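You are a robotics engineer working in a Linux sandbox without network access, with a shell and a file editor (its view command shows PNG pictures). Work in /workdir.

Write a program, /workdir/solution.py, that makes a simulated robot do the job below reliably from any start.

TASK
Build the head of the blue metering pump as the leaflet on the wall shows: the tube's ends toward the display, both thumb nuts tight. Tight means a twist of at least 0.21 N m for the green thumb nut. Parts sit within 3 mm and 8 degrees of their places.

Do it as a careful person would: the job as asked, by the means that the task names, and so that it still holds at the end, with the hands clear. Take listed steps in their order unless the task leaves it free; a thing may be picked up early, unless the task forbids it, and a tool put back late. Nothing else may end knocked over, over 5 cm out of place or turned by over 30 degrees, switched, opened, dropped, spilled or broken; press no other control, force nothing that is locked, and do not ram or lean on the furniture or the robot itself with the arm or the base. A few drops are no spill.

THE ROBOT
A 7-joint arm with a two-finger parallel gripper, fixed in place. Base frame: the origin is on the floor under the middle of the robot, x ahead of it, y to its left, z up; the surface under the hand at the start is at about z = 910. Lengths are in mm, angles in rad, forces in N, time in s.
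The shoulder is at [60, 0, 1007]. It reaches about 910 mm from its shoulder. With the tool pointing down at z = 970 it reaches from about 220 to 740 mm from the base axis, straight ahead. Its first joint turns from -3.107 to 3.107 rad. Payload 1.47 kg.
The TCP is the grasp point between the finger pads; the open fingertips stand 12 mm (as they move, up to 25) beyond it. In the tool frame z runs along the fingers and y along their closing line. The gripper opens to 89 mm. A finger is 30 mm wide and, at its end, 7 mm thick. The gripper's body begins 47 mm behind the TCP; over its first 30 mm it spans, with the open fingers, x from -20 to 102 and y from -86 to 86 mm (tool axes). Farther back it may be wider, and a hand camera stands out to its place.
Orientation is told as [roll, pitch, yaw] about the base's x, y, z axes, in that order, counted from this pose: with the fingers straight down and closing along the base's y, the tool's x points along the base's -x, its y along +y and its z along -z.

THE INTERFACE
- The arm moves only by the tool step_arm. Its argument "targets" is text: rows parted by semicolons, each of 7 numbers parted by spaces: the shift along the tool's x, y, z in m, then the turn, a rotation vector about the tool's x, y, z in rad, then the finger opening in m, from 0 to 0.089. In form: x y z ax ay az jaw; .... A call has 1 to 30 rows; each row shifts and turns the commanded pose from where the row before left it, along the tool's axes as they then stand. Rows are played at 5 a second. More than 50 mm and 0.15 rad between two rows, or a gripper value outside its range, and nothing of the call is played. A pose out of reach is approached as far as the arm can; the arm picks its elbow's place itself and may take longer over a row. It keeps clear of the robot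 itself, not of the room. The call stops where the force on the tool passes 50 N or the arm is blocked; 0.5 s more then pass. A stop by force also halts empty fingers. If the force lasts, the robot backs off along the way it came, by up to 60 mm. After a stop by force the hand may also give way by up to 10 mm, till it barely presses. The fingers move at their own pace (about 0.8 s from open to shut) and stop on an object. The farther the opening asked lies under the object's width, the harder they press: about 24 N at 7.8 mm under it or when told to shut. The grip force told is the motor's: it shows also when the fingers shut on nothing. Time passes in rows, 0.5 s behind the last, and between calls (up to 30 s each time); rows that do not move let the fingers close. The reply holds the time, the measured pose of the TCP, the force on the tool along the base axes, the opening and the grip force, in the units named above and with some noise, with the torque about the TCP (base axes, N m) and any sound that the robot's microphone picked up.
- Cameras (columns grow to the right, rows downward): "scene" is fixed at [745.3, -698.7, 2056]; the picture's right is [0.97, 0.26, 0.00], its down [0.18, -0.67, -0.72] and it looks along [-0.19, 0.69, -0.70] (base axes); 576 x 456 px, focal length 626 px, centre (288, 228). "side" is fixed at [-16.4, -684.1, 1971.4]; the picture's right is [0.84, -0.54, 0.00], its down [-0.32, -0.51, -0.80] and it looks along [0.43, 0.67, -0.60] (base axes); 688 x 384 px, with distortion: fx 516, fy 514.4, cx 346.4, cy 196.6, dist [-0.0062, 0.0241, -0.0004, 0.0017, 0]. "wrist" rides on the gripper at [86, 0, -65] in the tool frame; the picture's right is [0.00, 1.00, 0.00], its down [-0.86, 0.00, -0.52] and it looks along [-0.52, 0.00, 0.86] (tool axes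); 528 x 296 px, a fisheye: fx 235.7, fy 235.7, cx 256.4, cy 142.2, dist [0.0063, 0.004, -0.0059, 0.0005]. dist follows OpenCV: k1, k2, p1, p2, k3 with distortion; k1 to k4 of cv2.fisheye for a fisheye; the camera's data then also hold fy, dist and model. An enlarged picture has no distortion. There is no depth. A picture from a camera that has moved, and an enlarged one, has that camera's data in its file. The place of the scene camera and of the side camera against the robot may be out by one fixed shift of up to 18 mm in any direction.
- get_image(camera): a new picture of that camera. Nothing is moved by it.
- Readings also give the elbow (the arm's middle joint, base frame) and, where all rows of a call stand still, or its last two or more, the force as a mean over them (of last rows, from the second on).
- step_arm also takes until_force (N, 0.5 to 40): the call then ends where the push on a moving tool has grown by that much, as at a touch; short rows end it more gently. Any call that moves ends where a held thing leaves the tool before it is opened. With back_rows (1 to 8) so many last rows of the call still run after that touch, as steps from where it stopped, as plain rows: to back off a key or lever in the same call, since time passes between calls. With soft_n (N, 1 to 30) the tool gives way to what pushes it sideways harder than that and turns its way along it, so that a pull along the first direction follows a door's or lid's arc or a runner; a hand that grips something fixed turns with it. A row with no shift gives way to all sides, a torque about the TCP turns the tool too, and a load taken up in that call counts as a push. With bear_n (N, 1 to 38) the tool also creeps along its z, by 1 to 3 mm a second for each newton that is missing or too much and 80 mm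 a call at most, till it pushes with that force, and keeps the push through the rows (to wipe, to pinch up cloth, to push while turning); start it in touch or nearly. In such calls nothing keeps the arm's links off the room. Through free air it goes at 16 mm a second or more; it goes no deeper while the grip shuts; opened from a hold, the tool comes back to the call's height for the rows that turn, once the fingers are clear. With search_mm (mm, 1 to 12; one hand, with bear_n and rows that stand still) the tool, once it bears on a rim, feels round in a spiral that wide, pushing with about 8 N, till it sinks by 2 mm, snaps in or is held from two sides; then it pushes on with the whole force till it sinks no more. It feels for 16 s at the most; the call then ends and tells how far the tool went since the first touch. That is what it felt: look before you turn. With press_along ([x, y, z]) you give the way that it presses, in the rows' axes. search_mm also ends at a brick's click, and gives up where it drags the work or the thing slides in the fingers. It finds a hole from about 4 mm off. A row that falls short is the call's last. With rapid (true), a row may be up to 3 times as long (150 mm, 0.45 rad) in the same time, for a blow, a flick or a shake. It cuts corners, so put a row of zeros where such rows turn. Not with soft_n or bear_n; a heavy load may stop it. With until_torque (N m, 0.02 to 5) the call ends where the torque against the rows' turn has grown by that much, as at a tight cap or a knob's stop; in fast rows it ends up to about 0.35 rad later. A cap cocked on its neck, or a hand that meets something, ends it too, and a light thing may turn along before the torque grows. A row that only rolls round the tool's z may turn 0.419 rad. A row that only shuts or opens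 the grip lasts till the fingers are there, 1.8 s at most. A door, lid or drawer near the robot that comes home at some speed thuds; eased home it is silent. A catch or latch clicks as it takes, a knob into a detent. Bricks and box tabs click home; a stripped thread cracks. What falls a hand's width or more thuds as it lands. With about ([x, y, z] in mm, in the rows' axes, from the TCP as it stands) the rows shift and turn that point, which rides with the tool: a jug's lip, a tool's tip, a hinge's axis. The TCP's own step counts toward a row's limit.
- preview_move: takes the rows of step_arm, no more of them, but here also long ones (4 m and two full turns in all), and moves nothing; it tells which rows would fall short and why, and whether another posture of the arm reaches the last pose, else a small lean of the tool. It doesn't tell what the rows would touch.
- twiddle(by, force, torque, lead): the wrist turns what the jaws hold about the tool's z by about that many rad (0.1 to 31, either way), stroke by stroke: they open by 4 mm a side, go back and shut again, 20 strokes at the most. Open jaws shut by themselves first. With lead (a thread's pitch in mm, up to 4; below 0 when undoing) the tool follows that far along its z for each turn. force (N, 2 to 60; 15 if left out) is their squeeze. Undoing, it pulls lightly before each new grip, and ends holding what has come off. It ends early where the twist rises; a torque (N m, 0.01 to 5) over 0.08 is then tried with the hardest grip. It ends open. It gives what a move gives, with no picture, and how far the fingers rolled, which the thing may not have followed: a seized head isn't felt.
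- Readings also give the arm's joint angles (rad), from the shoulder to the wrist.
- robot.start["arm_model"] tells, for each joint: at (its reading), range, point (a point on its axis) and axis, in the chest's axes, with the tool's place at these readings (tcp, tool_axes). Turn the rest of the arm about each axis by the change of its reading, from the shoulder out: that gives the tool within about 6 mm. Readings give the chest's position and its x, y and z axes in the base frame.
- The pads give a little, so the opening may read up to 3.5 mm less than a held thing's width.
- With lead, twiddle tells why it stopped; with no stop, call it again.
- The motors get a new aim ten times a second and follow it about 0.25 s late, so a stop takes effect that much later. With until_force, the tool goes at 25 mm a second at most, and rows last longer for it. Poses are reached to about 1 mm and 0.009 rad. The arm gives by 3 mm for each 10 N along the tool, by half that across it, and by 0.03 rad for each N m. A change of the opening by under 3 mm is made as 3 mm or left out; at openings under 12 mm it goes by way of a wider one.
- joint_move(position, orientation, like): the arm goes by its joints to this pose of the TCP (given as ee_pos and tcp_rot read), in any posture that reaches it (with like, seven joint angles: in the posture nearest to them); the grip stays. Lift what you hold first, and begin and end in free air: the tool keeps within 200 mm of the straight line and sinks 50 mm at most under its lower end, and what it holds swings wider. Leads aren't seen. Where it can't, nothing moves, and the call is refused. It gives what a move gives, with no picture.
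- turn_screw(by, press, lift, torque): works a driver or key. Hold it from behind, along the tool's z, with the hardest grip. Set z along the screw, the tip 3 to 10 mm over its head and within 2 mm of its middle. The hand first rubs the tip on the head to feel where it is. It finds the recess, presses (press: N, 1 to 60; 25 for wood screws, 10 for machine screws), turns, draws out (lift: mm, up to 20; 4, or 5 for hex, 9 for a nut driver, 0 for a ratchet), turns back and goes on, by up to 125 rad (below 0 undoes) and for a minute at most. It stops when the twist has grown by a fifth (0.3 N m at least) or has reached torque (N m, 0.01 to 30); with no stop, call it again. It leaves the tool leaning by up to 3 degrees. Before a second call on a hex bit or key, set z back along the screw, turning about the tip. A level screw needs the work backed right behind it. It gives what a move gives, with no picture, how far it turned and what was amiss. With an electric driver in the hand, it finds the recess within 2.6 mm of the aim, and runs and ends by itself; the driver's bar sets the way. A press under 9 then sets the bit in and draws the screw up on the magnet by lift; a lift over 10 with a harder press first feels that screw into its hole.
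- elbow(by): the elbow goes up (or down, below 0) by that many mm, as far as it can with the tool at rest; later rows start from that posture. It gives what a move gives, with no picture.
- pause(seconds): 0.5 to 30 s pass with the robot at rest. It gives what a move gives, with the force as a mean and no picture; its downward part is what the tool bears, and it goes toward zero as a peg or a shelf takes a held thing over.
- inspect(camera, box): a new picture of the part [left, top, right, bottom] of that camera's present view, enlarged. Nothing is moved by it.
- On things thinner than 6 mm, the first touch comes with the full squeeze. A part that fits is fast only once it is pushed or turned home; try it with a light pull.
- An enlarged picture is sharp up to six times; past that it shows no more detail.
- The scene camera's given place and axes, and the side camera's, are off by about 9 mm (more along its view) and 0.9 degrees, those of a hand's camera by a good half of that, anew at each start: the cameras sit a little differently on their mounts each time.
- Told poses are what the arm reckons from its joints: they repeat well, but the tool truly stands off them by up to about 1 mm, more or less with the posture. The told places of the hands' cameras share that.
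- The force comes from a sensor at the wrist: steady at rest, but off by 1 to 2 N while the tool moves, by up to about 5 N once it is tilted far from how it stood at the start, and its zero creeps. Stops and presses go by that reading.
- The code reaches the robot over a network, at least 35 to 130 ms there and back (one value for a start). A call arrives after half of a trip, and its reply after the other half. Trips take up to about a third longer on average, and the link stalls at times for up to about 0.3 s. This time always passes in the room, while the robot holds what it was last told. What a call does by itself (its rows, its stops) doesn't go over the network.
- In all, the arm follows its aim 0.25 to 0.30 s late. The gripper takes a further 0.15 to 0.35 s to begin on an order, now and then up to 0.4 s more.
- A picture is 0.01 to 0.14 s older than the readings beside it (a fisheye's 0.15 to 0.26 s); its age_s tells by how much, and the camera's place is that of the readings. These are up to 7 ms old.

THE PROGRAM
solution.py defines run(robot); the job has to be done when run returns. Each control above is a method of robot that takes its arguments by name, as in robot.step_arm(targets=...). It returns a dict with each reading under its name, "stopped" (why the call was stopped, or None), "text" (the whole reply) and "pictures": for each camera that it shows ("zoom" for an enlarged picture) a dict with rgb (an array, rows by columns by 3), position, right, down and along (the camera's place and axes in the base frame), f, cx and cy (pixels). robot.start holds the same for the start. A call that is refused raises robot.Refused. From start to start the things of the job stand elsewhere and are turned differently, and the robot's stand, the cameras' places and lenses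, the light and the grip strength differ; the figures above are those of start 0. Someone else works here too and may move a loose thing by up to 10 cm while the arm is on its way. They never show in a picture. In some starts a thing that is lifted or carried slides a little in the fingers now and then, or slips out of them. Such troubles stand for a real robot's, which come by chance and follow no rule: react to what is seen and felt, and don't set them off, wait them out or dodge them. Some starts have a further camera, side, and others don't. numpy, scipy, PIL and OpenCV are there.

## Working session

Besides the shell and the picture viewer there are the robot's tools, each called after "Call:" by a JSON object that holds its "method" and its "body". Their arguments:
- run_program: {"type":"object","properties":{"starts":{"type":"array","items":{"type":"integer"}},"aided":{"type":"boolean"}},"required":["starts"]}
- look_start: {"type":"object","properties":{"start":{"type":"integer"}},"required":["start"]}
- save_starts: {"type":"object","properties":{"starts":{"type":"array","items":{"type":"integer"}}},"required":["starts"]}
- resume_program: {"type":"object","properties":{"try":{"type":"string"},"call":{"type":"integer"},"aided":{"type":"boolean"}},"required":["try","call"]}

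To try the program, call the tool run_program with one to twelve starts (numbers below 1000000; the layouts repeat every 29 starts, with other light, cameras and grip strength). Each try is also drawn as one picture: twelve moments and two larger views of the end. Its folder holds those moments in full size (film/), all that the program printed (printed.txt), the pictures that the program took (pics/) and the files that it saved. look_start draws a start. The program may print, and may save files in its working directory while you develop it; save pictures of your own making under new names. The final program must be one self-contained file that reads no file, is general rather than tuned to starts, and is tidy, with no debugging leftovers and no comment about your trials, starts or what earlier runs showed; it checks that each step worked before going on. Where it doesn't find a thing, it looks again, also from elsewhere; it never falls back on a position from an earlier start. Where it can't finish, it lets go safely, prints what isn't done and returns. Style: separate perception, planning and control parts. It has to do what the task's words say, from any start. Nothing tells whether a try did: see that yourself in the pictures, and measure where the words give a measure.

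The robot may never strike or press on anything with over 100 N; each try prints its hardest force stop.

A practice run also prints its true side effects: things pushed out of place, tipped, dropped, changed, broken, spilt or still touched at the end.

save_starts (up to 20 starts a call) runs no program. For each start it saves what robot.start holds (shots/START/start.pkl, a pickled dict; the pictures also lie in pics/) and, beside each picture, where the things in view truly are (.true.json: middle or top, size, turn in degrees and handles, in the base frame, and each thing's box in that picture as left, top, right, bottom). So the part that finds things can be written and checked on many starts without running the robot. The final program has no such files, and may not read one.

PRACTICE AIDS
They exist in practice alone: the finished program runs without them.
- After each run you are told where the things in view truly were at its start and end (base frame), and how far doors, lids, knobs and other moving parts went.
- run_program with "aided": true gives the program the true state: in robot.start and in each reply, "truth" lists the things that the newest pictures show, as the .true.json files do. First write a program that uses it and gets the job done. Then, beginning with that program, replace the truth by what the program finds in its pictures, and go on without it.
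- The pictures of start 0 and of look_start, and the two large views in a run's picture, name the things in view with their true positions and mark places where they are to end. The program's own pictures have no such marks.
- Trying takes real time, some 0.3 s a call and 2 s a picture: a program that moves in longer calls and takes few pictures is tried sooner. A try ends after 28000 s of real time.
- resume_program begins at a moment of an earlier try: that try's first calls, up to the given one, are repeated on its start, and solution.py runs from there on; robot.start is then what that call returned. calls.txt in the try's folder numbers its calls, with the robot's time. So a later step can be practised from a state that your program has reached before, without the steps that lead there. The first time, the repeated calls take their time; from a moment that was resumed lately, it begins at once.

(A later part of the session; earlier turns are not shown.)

```bash
cd /workdir; cat src/70_job.py; cat dev/one.py; cat dev/res.py dev/mod.py dev/log.py
```

```text
# ==================================================================================================
# The job
# ==================================================================================================

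class Assembler:
    """Carries out the leaflet's steps, checking each one and looking afresh after a setback."""

    def __init__(self, robot):
        self.arm = Arm(robot)
        self.scene = None
        self.overview = []      # the close views of the pump from the last survey, while they hold
        self.fitted = []        # parts at their seats, in the pump's frame
        self.held = None        # the part in the fingers, in the hand frame
        self.origin = None      # the hand's pose when it took that part
        self.tried = []         # the hand's poses for the grips tried during this step

    def build(self):
        """Goes through the steps until all are done or one of them has failed too often."""
        setbacks = 0
        while len(self.fitted) < len(STEPS) and setbacks < PATIENCE:
            step = STEPS[len(self.fitted)]
            try:
                if setbacks:
                    self.let_go()
                if setbacks or self.scene is None:
                    self.survey(setbacks)
                self.install(step)
                setbacks, self.tried = 0, []
            except (Setback, ValueError, cv2.error) as setback:     # also pictures that defy a fit
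                print(f"{step.kind.name}: {setback}")
                setbacks += 1

    def leave(self):
        """Takes the hand clear of the work and reports how far that has come."""
        try:
            self.let_go()
        except Setback as setback:
            print(f"Could not put the part back: {setback}")
            self.arm.grip(FULL_OPENING)
        undone = [step.kind.name for step in STEPS[len(self.fitted):]]
        print(f"Not done: {', '.join(undone)}." if undone else "The pump head is built.")

    # ---- moving about ----

    def holding(self):
        return self.arm.width > self.held.kind.width - 3.5

    def go(self, *stations, **options):
        stop = self.arm.move(*stations, **options)
        if self.held and not self.holding():
            raise Setback("it slipped out of the fingers")
        if stop:
            raise Setback("the hand was stopped on its way")

    def travel(self, goal):
        arm = self.arm
        route, room = plan_route(self.scene, arm.aim, arm.winding, goal, arm.width, self.held)
        if room < -2:
            raise Setback("there is no free way for the hand")
        self.go(*route, step=30.0, **({"until_force": 8} if room < 5 else {}))

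    def set_down(self, hand):
        """Lets go of the held part with the hand in this pose, or where it touches just before."""
        self.travel(hover(hand, 25))
        self.arm.move(hand, step=3.0, until_force=4)
        self.arm.grip(self.arm.width + SPREAD)
        self.held = None

    def let_go(self):
        """Puts back what is held and draws the hand up."""
        if self.held and self.holding():
            self.set_down(self.origin)
        self.held = None
        self.arm.move(*climb(self.arm.aim, BENCH_HEIGHT + 300))

    # ---- looking round ----

    def pump_spots(self):
        """Where the pump may be: where it just was, then going by one picture after another."""
        height = BENCH_HEIGHT + PLATE_HEIGHT
        if self.scene:
            yield self.scene.pump[:3, 3]
        yield from spot_pump(self.arm.picture("scene"), height)
        for station in lookout_stations():
            self.go(station)
            for camera in ("wrist", "scene"):
                yield from spot_pump(self.arm.picture(camera), height)

    def search_pump(self):
        for spot in self.pump_spots():
            self.go(within_reach(facing_out(spot + [0, 0, 260] - 130 * outward(spot), 0.6)))
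            pump = find_plate(self.arm.close_up(spot, 200), spot, 110, self.fitted)
            if pump is not None:
                return pump
        raise Setback("the pump was not found")

    def survey(self, attempt):
        """Finds the pump, the parts and what is in the way; each attempt looks from elsewhere."""
        arm = self.arm
        arm.jaw = FULL_OPENING
        arm.raise_elbow()
        pump = self.search_pump()
        wide, close = [], []
        for station in survey_stations(pump[:3, 3], attempt):
            self.go(station)
            wide.append(arm.picture())
            close.append(arm.close_up(pump[:3, 3], 110))
        for station in calibration_stations(pump[:3, 3]):
            self.go(station)
            close.append(arm.close_up(pump[:3, 3], 100))
        arm.mount, pump = calibrate(close, pump, self.fitted)
        for view in wide + close:
            view.mount = arm.mount
        self.scene = map_bench(wide, face_the_display(close, pump), self.fitted)
        self.overview = close

    def look_at(self, part, margin):
        view = self.arm.close_up(part.middle, part.kind.radius + margin)
        return view.behind(pump=self.scene.pump)

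    def check_seat(self, seat, height):
        seated = find_seated([self.look_at(seat.moved(self.scene.pump), 20)], self.scene.pump,
                             seat, height)
        if seated is None:
            raise Setback("it is not seen at its seat")
        return seated

    # ---- one part ----

    def install(self, step):
        """Brings a part to its seat, unless the last survey shows that it is there already."""
        kind, overview, self.overview = step.kind, self.overview, []
        seat = step.moved(self.fitted[0].pose) if kind is ROLLER else step
        sights = (find_seated(overview, self.scene.pump, seat, height)
                  for height in np.arange(0, kind.thread + 1, 3))
        seated = next(filter(None, sights), None)
        if seated is None:
            part = self.choose(seat, overview)
            grip = self.reach_for(part, seat)
            self.grasp(part, grip)
            if grip.seat is None:
                self.set_down(grip.landing)
                raise Setback("it lay badly, so it was first set down anew")
            self.insert(Part(kind, grip.seat))
            seated = self.check_seat(seat, kind.thread)
        if kind.thread:
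            self.tighten(seat)
            seated = self.check_seat(seat, 0)
        self.fitted.append(seated)

    def choose(self, seat, overview):
        """The loose part to take next; one that has dropped onto the pump comes first."""
        scene, kind = self.scene, seat.kind
        parts = [part for part in scene.loose if part.kind is kind]
        if overview and missing(kind, self.fitted + parts):
            stray = (find_stray(overview, scene.pump, self.fitted, seat) if kind.drums
                     else find_askew(overview, scene.pump, seat))
            if stray is not None:
                scene.loose.append(stray)
                return stray
        if not parts:
            raise Setback("none was found")
        return min(parts, key=lambda part: (part.toppled, gap(part.pose, scene.pump)))

    def reach_for(self, part, seat):
        """Brings the open hand over a part and finds it again from there; returns the grip."""
        self.arm.raise_elbow()
        tried = self.tried
        for _ in range(4):
            grip = (plan_righting(self.scene, part, tried) if part.toppled
                    else plan_transfer(self.scene, part, seat.pose, tried))
            hand = part.pose @ grip.hand
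            self.tried = [*tried, hand]
            self.arm.grip(part.kind.width + grip.excess + SPREAD)
            self.travel(hover(hand, part.kind.height + 30))
            found, agreement = find_again(self.look_at(part, 38), part)
            if agreement < 0.55:
                raise Setback("it is no longer where it lay")
            part.pose, part.askew = found.pose, found.askew
            if distance(hand, part.pose @ grip.hand) < 6:
                return grip
        raise Setback("it does not lie still")

    def grasp(self, part, grip):
        """Goes down round a part, makes sure that it is between the fingers, and closes them."""
        arm, hand = self.arm, part.pose @ grip.hand
        self.go(hover(hand, part.kind.height + 26))
        arm.move(hand, step=5.0, until_force=6)
        if arm.pose[2, 3] - hand[2, 3] > 2.5:
            raise Setback("the fingers met something beside it")
        found, agreement = refine([self.look_at(part, 15)], part, level_doubt(part, 1.5, 0.01))
        if agreement < 0.45:
            raise Setback("it is not between the fingers")
        arm.grip(part.kind.width - 10)
        self.origin = arm.pose
        self.held = pinched(found.moved(inverse(arm.pose)), grip)
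        self.scene.loose.remove(part)
        if not self.holding() or arm.width > part.kind.width + grip.excess + 3.5:
            arm.grip(part.kind.width + grip.excess + SPREAD)
            self.held = None
            raise Setback("the fingers did not close on it")

    def line_up(self, seat):
        """Looks at the plate and at the held part; gives the hand's pose with that at its seat."""
        arm, scene = self.arm, self.scene
        parts = [self.held.moved(arm.pose), *[part.moved(scene.pump) for part in self.fitted]]
        view = arm.close_up(apply(scene.pump, (0, 0, 10)), 105).behind(parts)
        pump, agreement = fit([view], PLATE, scene.pump, (2, 2, 0.3, 1e-3, 1e-3, 0.01))
        if agreement < 0.55:
            raise Setback("the pump is not where it was")
        scene.pump = pump
        self.held, agreement = find_in_hand(self.look_at(parts[0], 18), self.held)
        if agreement < 0.45:
            raise Setback("it is not seen in the fingers")
        return pump @ seat.pose @ inverse(self.held.pose)

    def insert(self, seat):
        """Puts the held part onto its shaft, pin or studs, and lets go of it there."""
        arm, kind = self.arm, seat.kind
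        entry = kind.entry - seat.pose[2, 3]
        seated = self.scene.pump @ seat.pose @ inverse(self.held.pose)
        left = arm.aim[2, 3] - seated[2, 3]
        if left < entry and distance(arm.aim, raised(seated, left)) < 8:    # it dropped part way on
            arm.move(raised(seated, left), until_force=8)
        else:
            self.travel(raised(seated, entry + HOVER))
            seated = self.line_up(seat)
            for height in (7, 5, 3):
                self.go(raised(seated, entry + height))
        self.lower(seated)
        arm.grip(kind.width + RELEASE)
        self.held = None
        self.go(*climb(arm.aim, seated[2, 3] - seat.pose[2, 3] + STUD_HEIGHT + 18))

    def lower(self, seated):
        """Slides the held part down toward this pose of the hand, as far as the fingers can go."""
        arm, kind = self.arm, self.held.kind
        short = max(self.scene.pump[2, 3] + kind.floor + 1.2 - tip_height(seated, kind.width), 0)
        end = max(short, kind.thread - 2)
        for _ in range(4):
            left = arm.aim[2, 3] - seated[2, 3]
            heights = [*np.arange(left - 1, max(left - 9, end), -1), *np.arange(left - 9, end, -4)]
            arm.follow([raised(arm.aim, height - left) for height in (*heights, end, end)],
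                       until_force=5)
            if not self.holding():
                raise Setback("it slipped out of the fingers")
            if gap(arm.pose, seated) > 5:
                raise Setback("it has slid off beside its seat")
            if arm.pose[2, 3] - seated[2, 3] < max(short, kind.thread) + 2.5:
                return
            arm.feel_for_hole()
        raise Setback("it does not go on")

    def tighten(self, nut):
        """Screws a nut down in several goes; as the hand drifts, it is centred anew for each."""
        arm = self.arm
        arm.grip(NUT.width + SPREAD)
        centre = apply(self.scene.pump @ nut.pose, (0, 0, 9.5 + finger_reach(NUT.width)))
        hand = facing_out(centre, 0.0)
        self.travel(within_reach(raised(hand, 35)))
        for _ in range(6):
            self.go(hand, step=5.0, until_force=6)
            if arm.screw_down(TIGHTENING) > 1.15 * TIGHT:
                self.go(within_reach(raised(arm.aim, 30)))
                return
        raise Setback("it does not come tight")


def run(robot):
    assembler = Assembler(robot)
    try:
        assembler.build()
    finally:
        assembler.leave()

def _tighten(self, nut):
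    arm = self.arm
    arm.grip(NUT.width + SPREAD)
    stroke = plan_stroke(self.scene.pump @ nut.pose)
    print('  lean', slant_of(stroke[0]), [round(slack(p)) for p in stroke])
    self.travel(hover(stroke[5], 35))
    self.go(stroke[5], step=5.0, until_force=6)
    self.go(*stroke[4::-1])
    for k in range(50):
        r0 = arm.reading
        arm.grip(NUT.width - 10)
        r1 = arm.reading
        stop = arm.follow(stroke[1:], until_torque=0.3)
        r2 = arm.reading
        print(f"  stroke {k} t={r2['time_s']} free {r0['ft_torque'][2]} shut F{r1['ft_force']} {r1['ft_torque'][2]} w{r1['width']} end F{r2['ft_force']} T{r2['ft_torque']} {_p(arm.pose)} el{r2['elbow']} {stop}")
        if stop:
            print('  ', r2['text'][:400])
            r=arm.call('pause',seconds=1); print('   pause', r['ft_force'], r['ft_torque'])
        arm.grip(NUT.width + 8)
        if stop: break
        arm.follow(stroke[-2::-1])
    self.go(hover(arm.aim, 30))
Assembler.tighten = _tighten
"""python3 res.py run:call ... [extra.py]: builds solution.py for resuming those runs at those calls."""
import sys,pickle,numpy as np,mod
table={}
for arg in [a for a in sys.argv[1:] if ':' in a]:
    run,call=arg.split(':'); call=int(call)
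    st=pickle.load(open(f'/workdir/runs/{run}/states.pkl','rb'))
    k=max(n for n in st if n<=call); s=st[k][2]
    t=[float(l.split()[1]) for l in open(f'/workdir/runs/{run}/calls.txt') if l.split()[0]==str(call)][0]
    table[t]=(call,[(p[1],p[2].tolist()) for p in s['fitted']])
    print(arg,t,'fitted',[p[1] for p in s['fitted']])
txt=f'''
_TABLE={table}
_init=Assembler.__init__
def _preset(self,robot):
    call,fitted=_TABLE[min(_TABLE,key=lambda t:abs(t-robot.start['time_s']))]
    robot.n=call
    _init(self,robot)
    K={{k.name:k for k in KINDS}}
    self.fitted=[Part(K[n],np.array(T)) for n,T in fitted]
    self.arm.move(*climb(self.arm.aim, BENCH_HEIGHT + 300))
Assembler.__init__=_preset
'''
open('/tmp/res_part.py','w').write(txt)
open('/workdir/solution.py','w').write(mod.source(['/tmp/res_part.py',*[a for a in sys.argv[1:] if ':' not in a],'/workdir/dev/log.py']))
import glob,sys,types
def source(extra=()):
    return ''.join(open(f).read() for f in sorted(glob.glob('/workdir/src/[0-9]*.py'))+list(extra))
def load():
    m=types.ModuleType('sol'); sys.modules['sol']=m
    src=source(); open('/tmp/sol.py','w').write(src)
    exec(compile(src,'/tmp/sol.py','exec'),m.__dict__); return m
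if __name__=='__main__':
    open('/workdir/solution.py','w').write(source(sys.argv[1:]).rstrip()+'\n')


# ---- development logging ----
import sys, pickle, traceback, os
np.set_printoptions(precision=2, suppress=True, linewidth=200)
def _p(T): return f"[{T[0,3]:.1f} {T[1,3]:.1f} {T[2,3]:.1f} y{np.degrees(yaw_of(T)):.0f} l{np.degrees(slant_of(T)[0]):.0f}]"
def _c(T): return change_of(T)*[1,1,1,57.3,57.3,57.3]
class _Proxy:
    def __init__(s, robot): s.r=robot; s.start=robot.start; s.Refused=robot.Refused; s.n=globals().get('_N0',0); s.t=0; s.truth=None; s.low=False
    def __getattr__(s, name):
        def call(**k):
            r=getattr(s.r,name)(**k); s.n+=1; s.t=r.get('time_s',s.t)
            if r.get('truth'): s.truth=r['truth']
            if name not in ('inspect','get_image','preview_move'):
                with open('joints.txt','a') as f: print(s.n,name[:4],r['ee_pos'],r['tcp_rot'],r['joint angles'],r['elbow'],r['width'],r['stopped'] or '',*[l for l in r['text'].split('\n') if 'short' in l or 'reach' in l],file=f)
            snd=[l for l in r['text'].split('\n') if l.startswith('heard')]
            if r.get('stopped') or snd or name in ('twiddle','elbow') or 'search_mm' in k or 'soft_n' in k:
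                print(f"  #{s.n} t={s.t} {name[:4]} {' '.join(f'{a}={b}' for a,b in k.items() if a not in ('targets','by','lead','torque'))} STOP={str(r.get('stopped')).split(';')[0][:70]} {snd or ''} {r.get('ee_pos')} w={r.get('width')} F={r.get('ft_force')}", *[l for l in r['text'].split('\n') if l.startswith('fingers')])
            if 'elbow' in r and r['elbow'][2]<1130 and not s.low: print('  LOW ELBOW',s.n,r['elbow'])
            if 'elbow' in r: s.low=r['elbow'][2]<1130
            return r
        return call
_R=None; _recs=[]; _states={}; _quiet=[0]; _A=None
def _pk(x): return ('part',x.kind.name,x.pose.copy()) if isinstance(x,Part) else x
def _vw(v): return dict(v.__dict__,rgb=cv2.imencode('.png',v.rgb.astype(np.uint8))[1])
def _wrap_fn(name, show, rec=False, hush=True):
    f=globals()[name]
    def g(*a,**k):
        a0=[_pk(x) for x in a[1:]]
        _quiet[0]+=hush
        try: out=f(*a,**k)
        finally: _quiet[0]-=hush
        if _quiet[0]: return out
        m=show(out,*a,**k)
        if m: print(f"  #{_R.n} {name}: {m}")
        if m and rec: _recs.append((_R.n,name,_vw(a[0][0] if isinstance(a[0],list) else a[0]),[x.name if isinstance(x,Kind) else x for x in a0],[_pk(x) for x in out]))
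        return out
    globals()[name]=g
def _snap(A):
    sc=A.scene
    return dict(mount=A.arm.mount,fitted=[_pk(p) for p in A.fitted],held=_pk(A.held),origin=A.origin,jaw=A.arm.jaw,aim=A.arm.aim,
                scene=sc and (sc.pump,[_pk(p) for p in sc.loose],sc.clutter.astype(np.int16),sc.walls.astype(np.int16)),clearings=sc and sc.clearings)
def _wrap_m(cls,name,say=True):
    f=getattr(cls,name)
    def g(self,*a,**k):
        global _A; _A=self
        if say: print(f"#{_R.n} t={_R.t} {name} {a[0].kind.name if a and hasattr(a[0],'kind') else ''} at {_p(self.arm.pose)}")
        _states[_R.n]=(name,[_pk(x) for x in a],_snap(self))
        return f(self,*a,**k)
    setattr(cls,name,g)
def _scene(s,views,*a):
    _recs.append((_R.n,'survey',[_vw(v) for v in views],s.pump,[_pk(p) for p in s.fitted]))
    return f"pump {_p(s.pump)} "+'; '.join(p.kind.name[:3]+_p(frame(p.middle,yaw_of(p.pose),*slant_of(p.pose))) for p in s.loose)
_wrap_fn('map_bench',_scene)
_wrap_fn('identify',lambda o,v,kind,spot,r: f"{kind.name} off={o[0].pose[:2,3]-spot[:2,3]} at {o[0].middle} tilt={np.degrees(o[0].tilt):.0f} agree={o[1]:.2f}",True)
def _stray(o,views,pump,fitted,seat):
    _recs.append((_R.n,'stray',[_vw(v) for v in views],pump,[_pk(p) for p in fitted]))
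    return 'None' if o is None else f"{o.middle} tilt={np.degrees(o.tilt):.0f}"
_wrap_fn('find_stray',_stray)
_wrap_fn('find_askew',lambda o,views,pump,seat: _stray(o,views,pump,[],seat))
_wrap_fn('plan_righting',lambda o,scene,part,tried: f"hand={_p(part.pose@o.hand)} wind={winding(part.pose@o.hand):.2f} room={clearance(part.pose@o.hand,hand_boxes(part.kind.width+SPREAD),scene.obstacles(part.level,part)):.1f} land={_p(o.landing)} wind={winding(o.landing):.2f} room={clearance(o.landing,hand_boxes(part.kind.width+SPREAD),scene.obstacles(scene.bench,part)):.1f}")
_wrap_fn('find_in_hand',lambda o,v,held: f"{held.kind.name} change={o[0].middle-held.middle} {_c(o[0].pose@inverse(held.pose))[3:]} agree={o[1]:.2f}",True)
_wrap_fn('refine',lambda o,v,part,*a,**k: f"{part.kind.name} off={o[0].middle-part.middle} agree={o[1]:.2f}" ,True)
_wrap_fn('refine_freely',lambda o,v,part: f"{part.kind.name} at {o[0].middle} tilt={np.degrees(o[0].tilt):.0f} agree={o[1]:.2f}",True)
_f=find_seated
def find_seated(views,pump,seat,height):
    if len(views)==1: return _f(views,pump,seat,height)
    _quiet[0]+=1
    try: out=_f(views,pump,seat,height)
    finally: _quiet[0]-=1
    if out: print('  ALREADY SEATED',seat.kind.name,height)
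    return out
_wrap_fn('calibrate',lambda o,*a: f"mount={_c(o[0])}")
_wrap_fn('find_plate',lambda o,*a: None if o is not None else 'NONE')
_wrap_fn('fit',lambda o,v,outline,guess,*a: f"plate change={o[0][:3,3]-guess[:3,3]} {np.degrees(yaw_of(o[0])-yaw_of(guess)):.2f} n={v[0].sees(apply(o[0],outline[:,:3])).sum()} agree={o[1]:.2f}")
_wrap_fn('plan_transfer',lambda o,scene,part,seat,tried: f"hand={_p(part.pose@o.hand)} roll={slant_of(part.pose@o.hand)[1]:.2f} wind={winding(part.pose@o.hand):.2f} slack={slack(part.pose@o.hand):.0f} room={clearance(part.pose@o.hand,hand_boxes(part.kind.width+SPREAD),np.vstack([scene.things(but=part),scene.walls])):.1f} "+(f"seat={_p(scene.pump@o.seat@o.hand)}" if o.seat is not None else f"LANDING={_p(o.landing)}"))
def _route(o,scene,start,w,goal,opening,held):
    if o[1]<8: return f"top={max(T[2,3] for T in o[0]):.0f} room={o[1]:.1f}"
_wrap_fn('plan_route',_route)
for _n in ('survey','install','insert','tighten','let_go','set_down'): _wrap_m(Assembler,_n)
_run=run
def run(robot):
    global _R
    out=sys.stdout; sys.stdout=open('log.txt','w',buffering=1); _R=_Proxy(robot)
    try: _run(_R)
    except Exception: traceback.print_exc(file=sys.stdout); print('CRASH')
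    pickle.dump(_recs,open('recs.pkl','wb')); pickle.dump(_states,open('states.pkl','wb'))
    sys.stdout=out
    print(' | '.join(l.strip().replace('; looking again','')[:60] for l in open('log.txt') if not l.startswith((' ','#')))[-500:])
```

```bash
cd /workdir; tail -50 runs/052_start24/log.txt | cut -c1-330; echo; tail -45 runs/053_start28/log.txt | cut -c1-330; ls runs/052_start24
```

```text
  #292 map_bench: pump [242.8 625.8 978.2 y45 l0] 
#292 t=590.7 install thumb nut at [226.0 586.3 1112.9 y3 l-0]
  ALREADY SEATED thumb nut 6.0
#292 t=590.7 tighten thumb nut at [226.0 586.3 1112.9 y3 l-0]
  lean [0.2 0. ] [16, 21, 25, 28, 29, 30, 29, 28, 25, 21, 16]
  stroke 0 t=618.8 free 0.03 shut F[2.0, 1.2, -0.6] 0.01 w28.1 end F[2.7, -1.1, -0.1] T[0.11, 0.12, 0.03] [201.4 659.9 1047.7 y-143 l11] el[153.0, 218.1, 1186.8] None
  stroke 1 t=626.4 free 0.04 shut F[2.2, 2.1, -0.5] 0.01 w27.7 end F[3.3, 4.1, 0.0] T[0.14, 0.06, 0.07] [201.2 659.9 1048.6 y-142 l12] el[155.0, 216.1, 1188.9] None
  stroke 2 t=635.1 free 0.05 shut F[2.6, 1.6, -0.6] 0.03 w27.4 end F[2.5, 4.1, -0.1] T[0.18, 0.06, 0.06] [201.1 659.8 1047.1 y-142 l11] el[152.8, 217.2, 1187.9] None
  stroke 3 t=643.7 free 0.02 shut F[2.0, 1.6, -0.7] -0.01 w28.1 end F[1.5, 0.3, 0.3] T[0.08, 0.12, 0.05] [200.7 659.3 1048.8 y-142 l11] el[151.1, 217.1, 1188.9] None
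  stroke 4 t=651.2 free 0.03 shut F[2.1, 2.1, -0.7] 0.0 w27.7 end F[1.5, -0.1, 0.7] T[0.09, 0.15, 0.02] [201.0 659.7 1048.2 y-142 l11] el[149.8, 216.8, 1190.0] None
  stroke 5 t=658.9 free 0.04 shut F[2.4, 1.5, -0.5] 0.05 w27.4 end F[2.3, 5.2, 0.4] T[0.03, 0.07, 0.08] [200.9 659.7 1048.0 y-142 l12] el[152.1, 215.8, 1189.9] None
  stroke 6 t=667.5 free 0.02 shut F[2.5, 1.9, -0.4] 0.02 w28.1 end F[-1.4, -0.7, -1.4] T[0.1, 0.11, 0.0] [200.5 659.5 1048.0 y-143 l11] el[151.0, 216.9, 1189.1] None
  stroke 7 t=675.7 free 0.02 shut F[2.2, 2.0, -0.3] 0.0 w27.7 end F[-0.3, 2.1, 0.3] T[0.06, 0.08, 0.03] [201.1 659.5 1048.3 y-143 l11] el[150.0, 216.0, 1190.9] None
  stroke 8 t=684.2 free 0.03 shut F[1.6, 0.6, -0.3] 0.0 w27.4 end F[-1.0, -0.8, -2.2] T[0.11, 0.16, 0.02] [200.8 659.6 1047.9 y-142 l11] el[150.1, 215.9, 1190.9] None
  stroke 9 t=692.5 free 0.03 shut F[0.4, -0.3, -0.7] 0.02 w28.1 end F[-0.1, 0.3, 0.2] T[0.05, 0.1, 0.03] [201.2 659.6 1047.8 y-142 l11] el[149.0, 216.1, 1191.9] None
  stroke 10 t=700.3 free 0.01 shut F[1.5, 0.6, -0.4] 0.03 w27.7 end F[0.4, 0.4, 0.8] T[0.11, 0.14, 0.04] [200.8 659.7 1048.7 y-143 l12] el[150.0, 216.0, 1191.0] None
  stroke 11 t=708.0 free 0.02 shut F[1.4, 0.5, -0.6] 0.01 w27.4 end F[0.4, 0.4, 0.1] T[0.04, 0.12, 0.03] [201.1 659.7 1048.0 y-143 l12] el[149.8, 215.0, 1192.0] None
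  stroke 12 t=716.0 free 0.02 shut F[1.0, -0.1, -0.8] 0.02 w28.1 end F[1.3, -0.2, 0.2] T[0.05, 0.1, 0.03] [201.0 659.6 1048.4 y-143 l12] el[151.0, 216.1, 1190.1] None
  stroke 13 t=724.5 free 0.04 shut F[2.3, 1.8, -1.0] 0.02 w28.1 end F[0.7, -1.7, -2.1] T[0.14, 0.15, 0.0] [201.4 659.9 1047.5 y-142 l11] el[150.0, 216.9, 1190.0] None
  stroke 14 t=733.4 free 0.03 shut F[1.7, 0.9, -0.9] 0.02 w27.4 end F[0.8, -2.3, -1.8] T[0.12, 0.09, 0.0] [201.1 659.9 1048.1 y-142 l12] el[148.8, 216.1, 1191.9] None
  stroke 15 t=741.8 free 0.02 shut F[2.2, 1.7, -0.8] 0.0 w28.1 end F[0.7, 0.5, 0.2] T[0.06, 0.11, 0.03] [201.1 659.6 1048.4 y-142 l11] el[149.0, 215.9, 1191.2] None
  stroke 16 t=749.2 free 0.01 shut F[0.9, -0.2, -1.0] 0.03 w28.1 end F[0.5, 0.7, -0.1] T[0.06, 0.07, 0.01] [201.0 660.1 1048.0 y-143 l11] el[146.9, 216.9, 1190.9] None
  stroke 17 t=757.0 free 0.02 shut F[0.9, 1.4, -1.1] 0.01 w27.0 end F[2.0, 5.0, 0.0] T[0.1, 0.11, 0.07] [201.0 659.7 1047.7 y-142 l12] el[150.0, 215.1, 1192.9] None
  stroke 18 t=765.9 free 0.01 shut F[2.3, 1.3, -0.5] 0.01 w28.1 end F[-1.6, -0.9, -2.3] T[0.08, 0.13, 0.02] [200.7 659.6 1048.3 y-142 l11] el[147.0, 215.1, 1192.8] None
  stroke 19 t=774.6 free 0.01 shut F[1.8, 1.0, -1.1] 0.01 w28.1 end F[-0.1, 1.2, -0.2] T[0.0, 0.04, 0.01] [200.9 659.5 1047.7 y-143 l11] el[146.1, 216.1, 1193.0] None
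  stroke 20 t=783.0 free 0.03 shut F[2.5, -1.9, -1.0] 0.03 w27.0 end F[1.4, -1.7, -1.0] T[0.12, 0.14, 0.04] [200.7 659.2 1047.5 y-142 l11] el[146.9, 214.9, 1193.8] None
  stroke 21 t=791.4 free 0.04 shut F[1.3, -0.3, -1.1] 0.04 w28.1 end F[0.8, 1.2, -0.2] T[0.01, 0.04, 0.05] [201.0 659.7 1048.2 y-143 l11] el[145.9, 216.0, 1193.0] None
  stroke 22 t=799.6 free 0.01 shut F[2.0, 0.7, -0.7] 0.03 w28.1 end F[0.4, -1.4, -2.3] T[0.06, 0.12, 0.01] [200.8 659.5 1047.9 y-142 l11] el[146.8, 215.0, 1193.9] None
  stroke 23 t=808.1 free 0.03 shut F[1.0, 0.0, -0.8] 0.03 w27.4 end F[1.3, 0.7, 0.3] T[0.02, 0.05, 0.0] [200.8 659.7 1048.2 y-143 l11] el[144.9, 217.2, 1193.0] None
  stroke 24 t=815.7 free 0.02 shut F[1.4, 3.4, -0.7] 0.02 w27.7 end F[2.1, 5.1, 0.0] T[0.06, 0.06, 0.09] [201.4 659.9 1048.5 y-142 l12] el[147.1, 215.1, 1193.9] None
  stroke 25 t=823.7 free 0.04 shut F[1.6, 0.9, -0.6] 0.02 w28.1 end F[-0.1, 1.4, 0.4] T[0.09, 0.17, 0.07] [200.8 659.8 1048.3 y-143 l11] el[142.1, 216.1, 1194.2] None
  stroke 26 t=831.6 free 0.03 shut F[2.1, 1.8, -0.8] 0.0 w27.4 end F[0.3, -0.2, 0.0] T[0.09, 0.14, 0.19] [200.4 659.4 1048.1 y-142 l11] el[144.0, 214.9, 1195.0] None
  #406 t=839.6 step until_torque=0.3 STOP=stopped in row 6: the torque grew by the amount asked  [204.4, 658.3, 1048.7] w=27.4 F=[1.2, -0.9, -0.6]
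  stroke 27 t=839.6 free 0.02 shut F[2.5, -1.2, -3.5] 0.06 w27.7 end F[1.2, -0.9, -0.6] T[0.0, 0.05, -0.01] [204.4 658.3 1048.7 y-100 l12] el[175.1, 193.1, 1202.0] stopped in row 6: the torque grew by the amount asked; the commanded pose is now the measured one
   time_s: 839.6
ee_pos: [204.4, 658.3, 1048.7]
tcp_rot: [0.007, 0.201, -1.737]
ft_force: [1.2, -0.9, -0.6]
ft_torque: [0.0, 0.05, -0.01]
width: 27.4
grasp_force: 23.1
joint angles: [0.845, 0.744, 0.948, 1.045, -0.632, 1.403, 0.223]
elbow: [175.1, 193.1, 1202.0]
joints allow a turn about the tool's z of: [2.967, -3.316]
chest position: [0.1, -0.0, 1006.9]
chest axes: [[1.0, 0.0001, -0.0001], [-0.0001
   pause [1.0, 0.1, -0.3] [0.0, -0.11, 0.01]
  #410 refine: thumb nut off=[-0.07 -0.04 -0.07] agree=0.80
#410 t=844.4 let_go  at [204.4 657.4 1077.5 y-99 l12]
The pump head is built.

  stroke 0 t=807.0 free -0.03 shut F[-1.6, -0.5, 0.1] -0.03 w27.6 end F[-1.7, -1.1, -2.3] T[0.05, -0.05, -0.04] [307.6 626.2 1047.9 y-152 l11] el[73.1, 235.9, 1187.1] None
  stroke 1 t=815.9 free -0.03 shut F[0.5, 0.6, -0.2] -0.02 w27.9 end F[-1.4, 1.9, -0.4] T[-0.03, -0.09, -0.04] [307.6 626.0 1048.7 y-152 l11] el[70.9, 237.0, 1186.9] None
  stroke 2 t=823.8 free -0.03 shut F[-0.5, 0.5, 0.0] -0.02 w27.2 end F[-1.4, 0.9, -0.3] T[-0.02, -0.08, -0.01] [307.2 626.1 1048.0 y-152 l11] el[71.9, 237.1, 1187.0] None
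  stroke 3 t=831.6 free -0.04 shut F[-0.5, -0.1, -0.2] -0.02 w27.6 end F[-0.7, -0.3, -0.2] T[-0.03, -0.08, -0.02] [306.8 625.8 1048.5 y-152 l11] el[73.0, 235.1, 1189.0] None
  stroke 4 t=839.3 free -0.04 shut F[-1.8, -0.5, 0.1] 0.0 w27.9 end F[-1.5, -2.2, 1.3] T[-0.07, -0.03, -0.01] [306.8 625.7 1048.7 y-152 l12] el[72.0, 236.0, 1188.0] None
  stroke 5 t=847.1 free -0.03 shut F[-0.3, 1.1, 0.4] -0.05 w27.2 end F[-1.0, -0.1, -0.2] T[0.01, -0.07, -0.03] [307.2 626.0 1048.8 y-152 l12] el[70.9, 236.9, 1187.1] None
  stroke 6 t=855.0 free -0.04 shut F[-1.0, 0.3, 0.0] -0.03 w27.6 end F[-1.4, -2.8, -0.2] T[-0.02, -0.08, -0.02] [307.4 625.9 1048.1 y-152 l12] el[71.2, 235.9, 1188.1] None
  stroke 7 t=863.0 free -0.03 shut F[-0.8, 0.2, -0.2] -0.02 w27.9 end F[-1.0, -3.0, -0.1] T[0.04, 0.01, -0.04] [307.2 626.0 1048.4 y-152 l11] el[72.0, 237.0, 1186.0] None
  stroke 8 t=870.8 free -0.02 shut F[0.7, 1.1, -0.1] -0.05 w27.2 end F[0.7, -0.8, -0.2] T[-0.03, -0.08, -0.01] [307.1 625.8 1048.3 y-152 l12] el[71.9, 234.1, 1191.0] None
  stroke 9 t=878.6 free -0.04 shut F[-1.0, 0.0, 0.1] -0.02 w27.6 end F[-1.3, 0.5, 2.3] T[-0.04, -0.05, 0.0] [307.7 625.9 1049.0 y-152 l12] el[72.9, 236.0, 1188.1] None
  stroke 10 t=887.0 free -0.03 shut F[-0.6, 0.1, -0.1] -0.05 w27.9 end F[-1.2, 0.6, -0.3] T[-0.05, -0.08, -0.04] [307.4 626.1 1048.0 y-152 l11] el[71.8, 236.0, 1186.9] None
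  stroke 11 t=895.1 free -0.04 shut F[-0.5, 0.5, -0.1] -0.04 w27.2 end F[-1.3, 0.9, 2.7] T[-0.02, -0.03, 0.0] [307.3 626.0 1048.8 y-152 l12] el[73.0, 234.9, 1188.8] None
  stroke 12 t=903.1 free -0.04 shut F[0.1, 0.7, 0.2] -0.04 w27.6 end F[-1.3, 0.1, -0.1] T[0.0, -0.08, -0.04] [307.3 626.0 1048.5 y-152 l11] el[73.0, 235.9, 1187.2] None
  stroke 13 t=911.0 free -0.03 shut F[-1.7, -0.5, 0.1] -0.02 w27.9 end F[-1.3, -0.2, -0.1] T[-0.05, -0.08, -0.03] [307.3 625.7 1048.0 y-152 l11] el[74.1, 236.1, 1188.2] None
  stroke 14 t=918.9 free -0.03 shut F[-1.7, -0.6, 0.0] -0.04 w27.6 end F[-0.5, -0.8, -0.2] T[-0.04, -0.1, -0.01] [307.3 626.1 1048.5 y-152 l12] el[74.2, 234.0, 1190.0] None
  stroke 15 t=926.6 free -0.03 shut F[-2.2, -0.7, 0.0] -0.01 w27.6 end F[-0.5, 0.3, -0.1] T[-0.09, -0.06, -0.02] [307.4 626.0 1048.6 y-152 l11] el[75.0, 237.1, 1187.0] None
  stroke 16 t=934.3 free -0.03 shut F[-1.0, -0.1, -0.2] -0.03 w27.9 end F[-1.1, 0.9, -0.1] T[0.01, -0.03, -0.03] [307.6 626.1 1047.7 y-152 l12] el[74.0, 235.0, 1188.9] None
  stroke 17 t=942.3 free -0.03 shut F[-1.6, -0.9, 0.5] -0.05 w27.6 end F[-1.2, -2.3, -0.1] T[-0.1, -0.18, -0.07] [307.5 625.9 1048.8 y-152 l11] el[75.1, 237.1, 1185.9] None
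  stroke 18 t=950.1 free -0.04 shut F[0.2, 0.4, 0.0] -0.04 w27.6 end F[1.3, 3.4, 0.0] T[-0.03, -0.12, -0.01] [307.4 626.1 1048.4 y-152 l12] el[72.1, 234.1, 1190.0] None
  stroke 19 t=959.6 free -0.03 shut F[0.6, 0.0, -0.2] -0.04 w27.9 end F[2.7, 2.2, -0.1] T[-0.03, -0.07, -0.02] [307.3 626.1 1048.1 y-152 l11] el[73.0, 236.0, 1187.0] None
  stroke 20 t=968.2 free -0.03 shut F[1.3, 2.0, 0.0] -0.05 w27.6 end F[-1.1, 1.5, 2.7] T[-0.02, -0.07, 0.0] [307.4 625.7 1049.6 y-152 l12] el[70.0, 235.0, 1189.0] None
  stroke 21 t=976.7 free -0.03 shut F[0.3, 0.6, -0.1] -0.02 w27.6 end F[-0.1, 1.8, 0.0] T[-0.05, -0.13, -0.04] [307.4 625.9 1048.5 y-152 l11] el[73.1, 237.9, 1185.0] None
  stroke 22 t=984.6 free -0.03 shut F[-1.8, 2.0, 0.0] -0.02 w27.9 end F[-1.8, 1.2, -0.1] T[-0.05, -0.09, -0.03] [307.2 625.6 1048.6 y-152 l12] el[71.2, 236.0, 1189.0] None
  stroke 23 t=992.6 free -0.03 shut F[-2.2, -0.8, 0.3] -0.03 w27.2 end F[-1.5, -2.0, -0.1] T[-0.09, 0.0, -0.02] [307.1 625.9 1048.1 y-152 l12] el[70.9, 237.0, 1187.0] None
  stroke 24 t=1000.8 free -0.03 shut F[-0.6, 0.6, 0.2] -0.02 w27.6 end F[-1.1, 2.5, 1.9] T[-0.11, -0.06, -0.03] [307.7 625.9 1048.6 y-152 l11] el[72.9, 235.9, 1187.9] None
  stroke 25 t=1008.7 free -0.03 shut F[0.5, 0.8, 0.0] -0.03 w27.9 end F[-1.1, 1.7, 2.7] T[-0.06, -0.06, -0.06] [307.4 625.9 1049.1 y-152 l12] el[70.9, 236.9, 1186.8] None
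  stroke 26 t=1016.7 free -0.02 shut F[-1.1, -0.4, -0.1] -0.03 w27.2 end F[-0.7, -0.4, -0.1] T[-0.04, -0.15, 0.14] [307.2 625.9 1048.4 y-152 l11] el[72.3, 238.0, 1186.0] None
  #561 t=1024.1 step until_torque=0.3 STOP=stopped in row 5: the torque grew by the amount asked  [311.0, 624.0, 1048.6] w=27.2 F=[-1.3, 1.3, 0.2]
  stroke 27 t=1024.1 free -0.03 shut F[-1.8, -0.7, 0.1] 0.0 w27.9 end F[-1.3, 1.3, 0.2] T[-0.06, -0.02, -0.24] [311.0 624.0 1048.6 y-98 l12] el[88.1, 216.0, 1210.0] stopped in row 5: the torque grew by the amount asked; the commanded pose is now the measured one
   time_s: 1024.1
ee_pos: [311.0, 624.0, 1048.6]
tcp_rot: [-0.001, 0.204, -1.714]
ft_force: [-1.3, 1.3, 0.2]
ft_torque: [-0.06, -0.02, -0.24]
width: 27.2
grasp_force: 22.5
joint angles: [-1.525, -0.686, 2.349, 1.058, 0.564, 1.382, -0.49]
elbow: [88.1, 216.0, 1210.0]
joints allow a turn about the tool's z of: [3.665, -2.618]
chest position: [-0.2, 0.1, 1006.9]
chest axes: [[1.0, 0.0, 0.0], [0.0, 1.0, 
   pause [-0.8, 0.9, -0.1] [-0.01, 0.04, -0.13]
  #565 refine: thumb nut off=[-0.35 -0.03 -0.05] agree=0.77
#565 t=1028.2 let_go  at [311.1 623.7 1078.7 y-98 l12]
The pump head is built.
calls.txt
film
film.png
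joints.txt
log.txt
pics
printed.txt
recs.pkl
solution.py
states.pkl
```

```bash
cd /workdir; cat runs/0[34]*/log.txt runs/050*/log.txt 2>/dev/null | grep -o "twid.*STOP=[^[]*" | sed 's/  */ /g' | sort | uniq -c | sort -rn | head -20; grep -n "tighten\|twid" runs/050_start20/log.txt runs/050_start5[0-2]/log.txt 2>/dev/null | cut -c1-220 | head -20; ls runs | tail -30 | tr '\n' ' '
```

```text
    186 twid STOP=None 
     94 twid STOP=the twist at the wrist rose to the torque asked for 
      1 twid STOP=the grip shut on nothing 
      1 twid STOP=the force on the tool passed its limit at 50 N (the readings are from 
runs/050_start50/log.txt:82:#220 t=375.2 tighten thumb nut at [464.6 116.3 1080.0 y-15 l0]
runs/050_start50/log.txt:83:  #224 t=449.6 twid  STOP=None  [464.5, 116.5, 1046.4] w=41.2 F=[-0.3, -0.3, 0.5] fingers rolled: 18.5
runs/050_start50/log.txt:84:  #227 t=520.8 twid  STOP=None  [464.4, 116.5, 1046.2] w=42.0 F=[0.1, -0.3, 0.2] fingers rolled: 18.5
runs/050_start50/log.txt:85:  #230 t=543.1 twid  STOP=the twist at the wrist rose to the torque asked for  [463.8, 116.2, 1048.5] w=41.6 F=[0.4, -0.3, -0.1] fingers rolled: 0.698
runs/050_start50/log.txt:95:#251 t=579.4 tighten thumb nut at [465.4 222.2 1079.2 y-165 l-0]
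runs/050_start50/log.txt:96:  #255 t=651.0 twid  STOP=None  [464.3, 222.4, 1045.8] w=41.6 F=[0.0, -0.2, 0.0] fingers rolled: 18.326
runs/050_start50/log.txt:97:  #258 t=722.6 twid  STOP=None  [464.8, 222.8, 1044.6] w=41.2 F=[0.1, -0.5, 0.2] fingers rolled: 18.326
runs/050_start50/log.txt:98:  #261 t=776.8 twid  STOP=the twist at the wrist rose to the torque asked for  [464.6, 222.3, 1049.3] w=41.2 F=[0.3, -0.3, 0.4] fingers rolled: 5.777
runs/050_start51/log.txt:89:#256 t=436.4 tighten thumb nut at [411.2 -386.4 1081.3 y137 l0]
runs/050_start51/log.txt:90:  #260 t=505.4 twid  STOP=None  [412.2, -386.7, 1046.2] w=41.2 F=[0.6, -0.1, 0.2] fingers rolled: 18.5
runs/050_start51/log.txt:91:  #263 t=575.2 twid  STOP=None  [411.8, -386.6, 1045.4] w=41.2 F=[0.4, -0.3, 0.5] fingers rolled: 18.5
runs/050_start51/log.txt:92:  #266 t=631.4 twid  STOP=the twist at the wrist rose to the torque asked for  [412.1, -386.6, 1050.2] w=42.4 F=[0.4, -0.3, 1.0] fingers rolled: 6.004
runs/050_start51/log.txt:103:#286 t=662.4 tighten thumb nut at [481.1 -309.8 1081.4 y-179 l9]
runs/050_start51/log.txt:104:  #290 t=732.2 twid  STOP=None  [485.1, -309.6, 1047.8] w=42.0 F=[0.7, -0.6, 0.4] fingers rolled: 18.5
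runs/050_start51/log.txt:105:  #293 t=803.4 twid  STOP=None  [484.7, -309.8, 1046.8] w=41.2 F=[0.4, -0.7, 0.4] fingers rolled: 18.5
runs/050_start51/log.txt:106:  #296 t=824.2 twid  STOP=the twist at the wrist rose to the torque asked for  [485.1, -310.0, 1049.2] w=42.4 F=[0.1, -0.3, 0.3] fingers rolled: 0.716
runs/050_start52/log.txt:87:#232 t=408.1 tighten thumb nut at [316.3 481.4 1077.7 y180 l-0]
runs/050_start52/log.txt:88:  #236 t=487.2 twid  STOP=None  [317.3, 480.8, 1044.8] w=40.9 F=[-0.4, -0.2, 0.2] fingers rolled: 14.591
runs/050_start52/log.txt:89:  #239 t=561.0 twid  STOP=None  [317.3, 481.4, 1044.0] w=41.2 F=[0.3, -0.3, 0.4] fingers rolled: 14.382
runs/050_start52/log.txt:90:  #242 t=617.4 twid  STOP=the twist at the wrist rose to the torque asked for  [316.9, 481.5, 1046.4] w=42.3 F=[0.4, 0.1, 0.4] fingers rolled: 8.709
045_start67 045_start68 046_start44 047_start66 048_start37 049_start19 049_start20 049_start21 049_start22 049_start23 049_start24 049_start25 049_start26 049_start27 049_start28 050_start24 050_start28 050_start48 050_start49 050_start50 050_start51 050_start52 050_start53 050_start54 050_start55 050_start56 050_start57 051_start28 052_start24 053_start28 
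```

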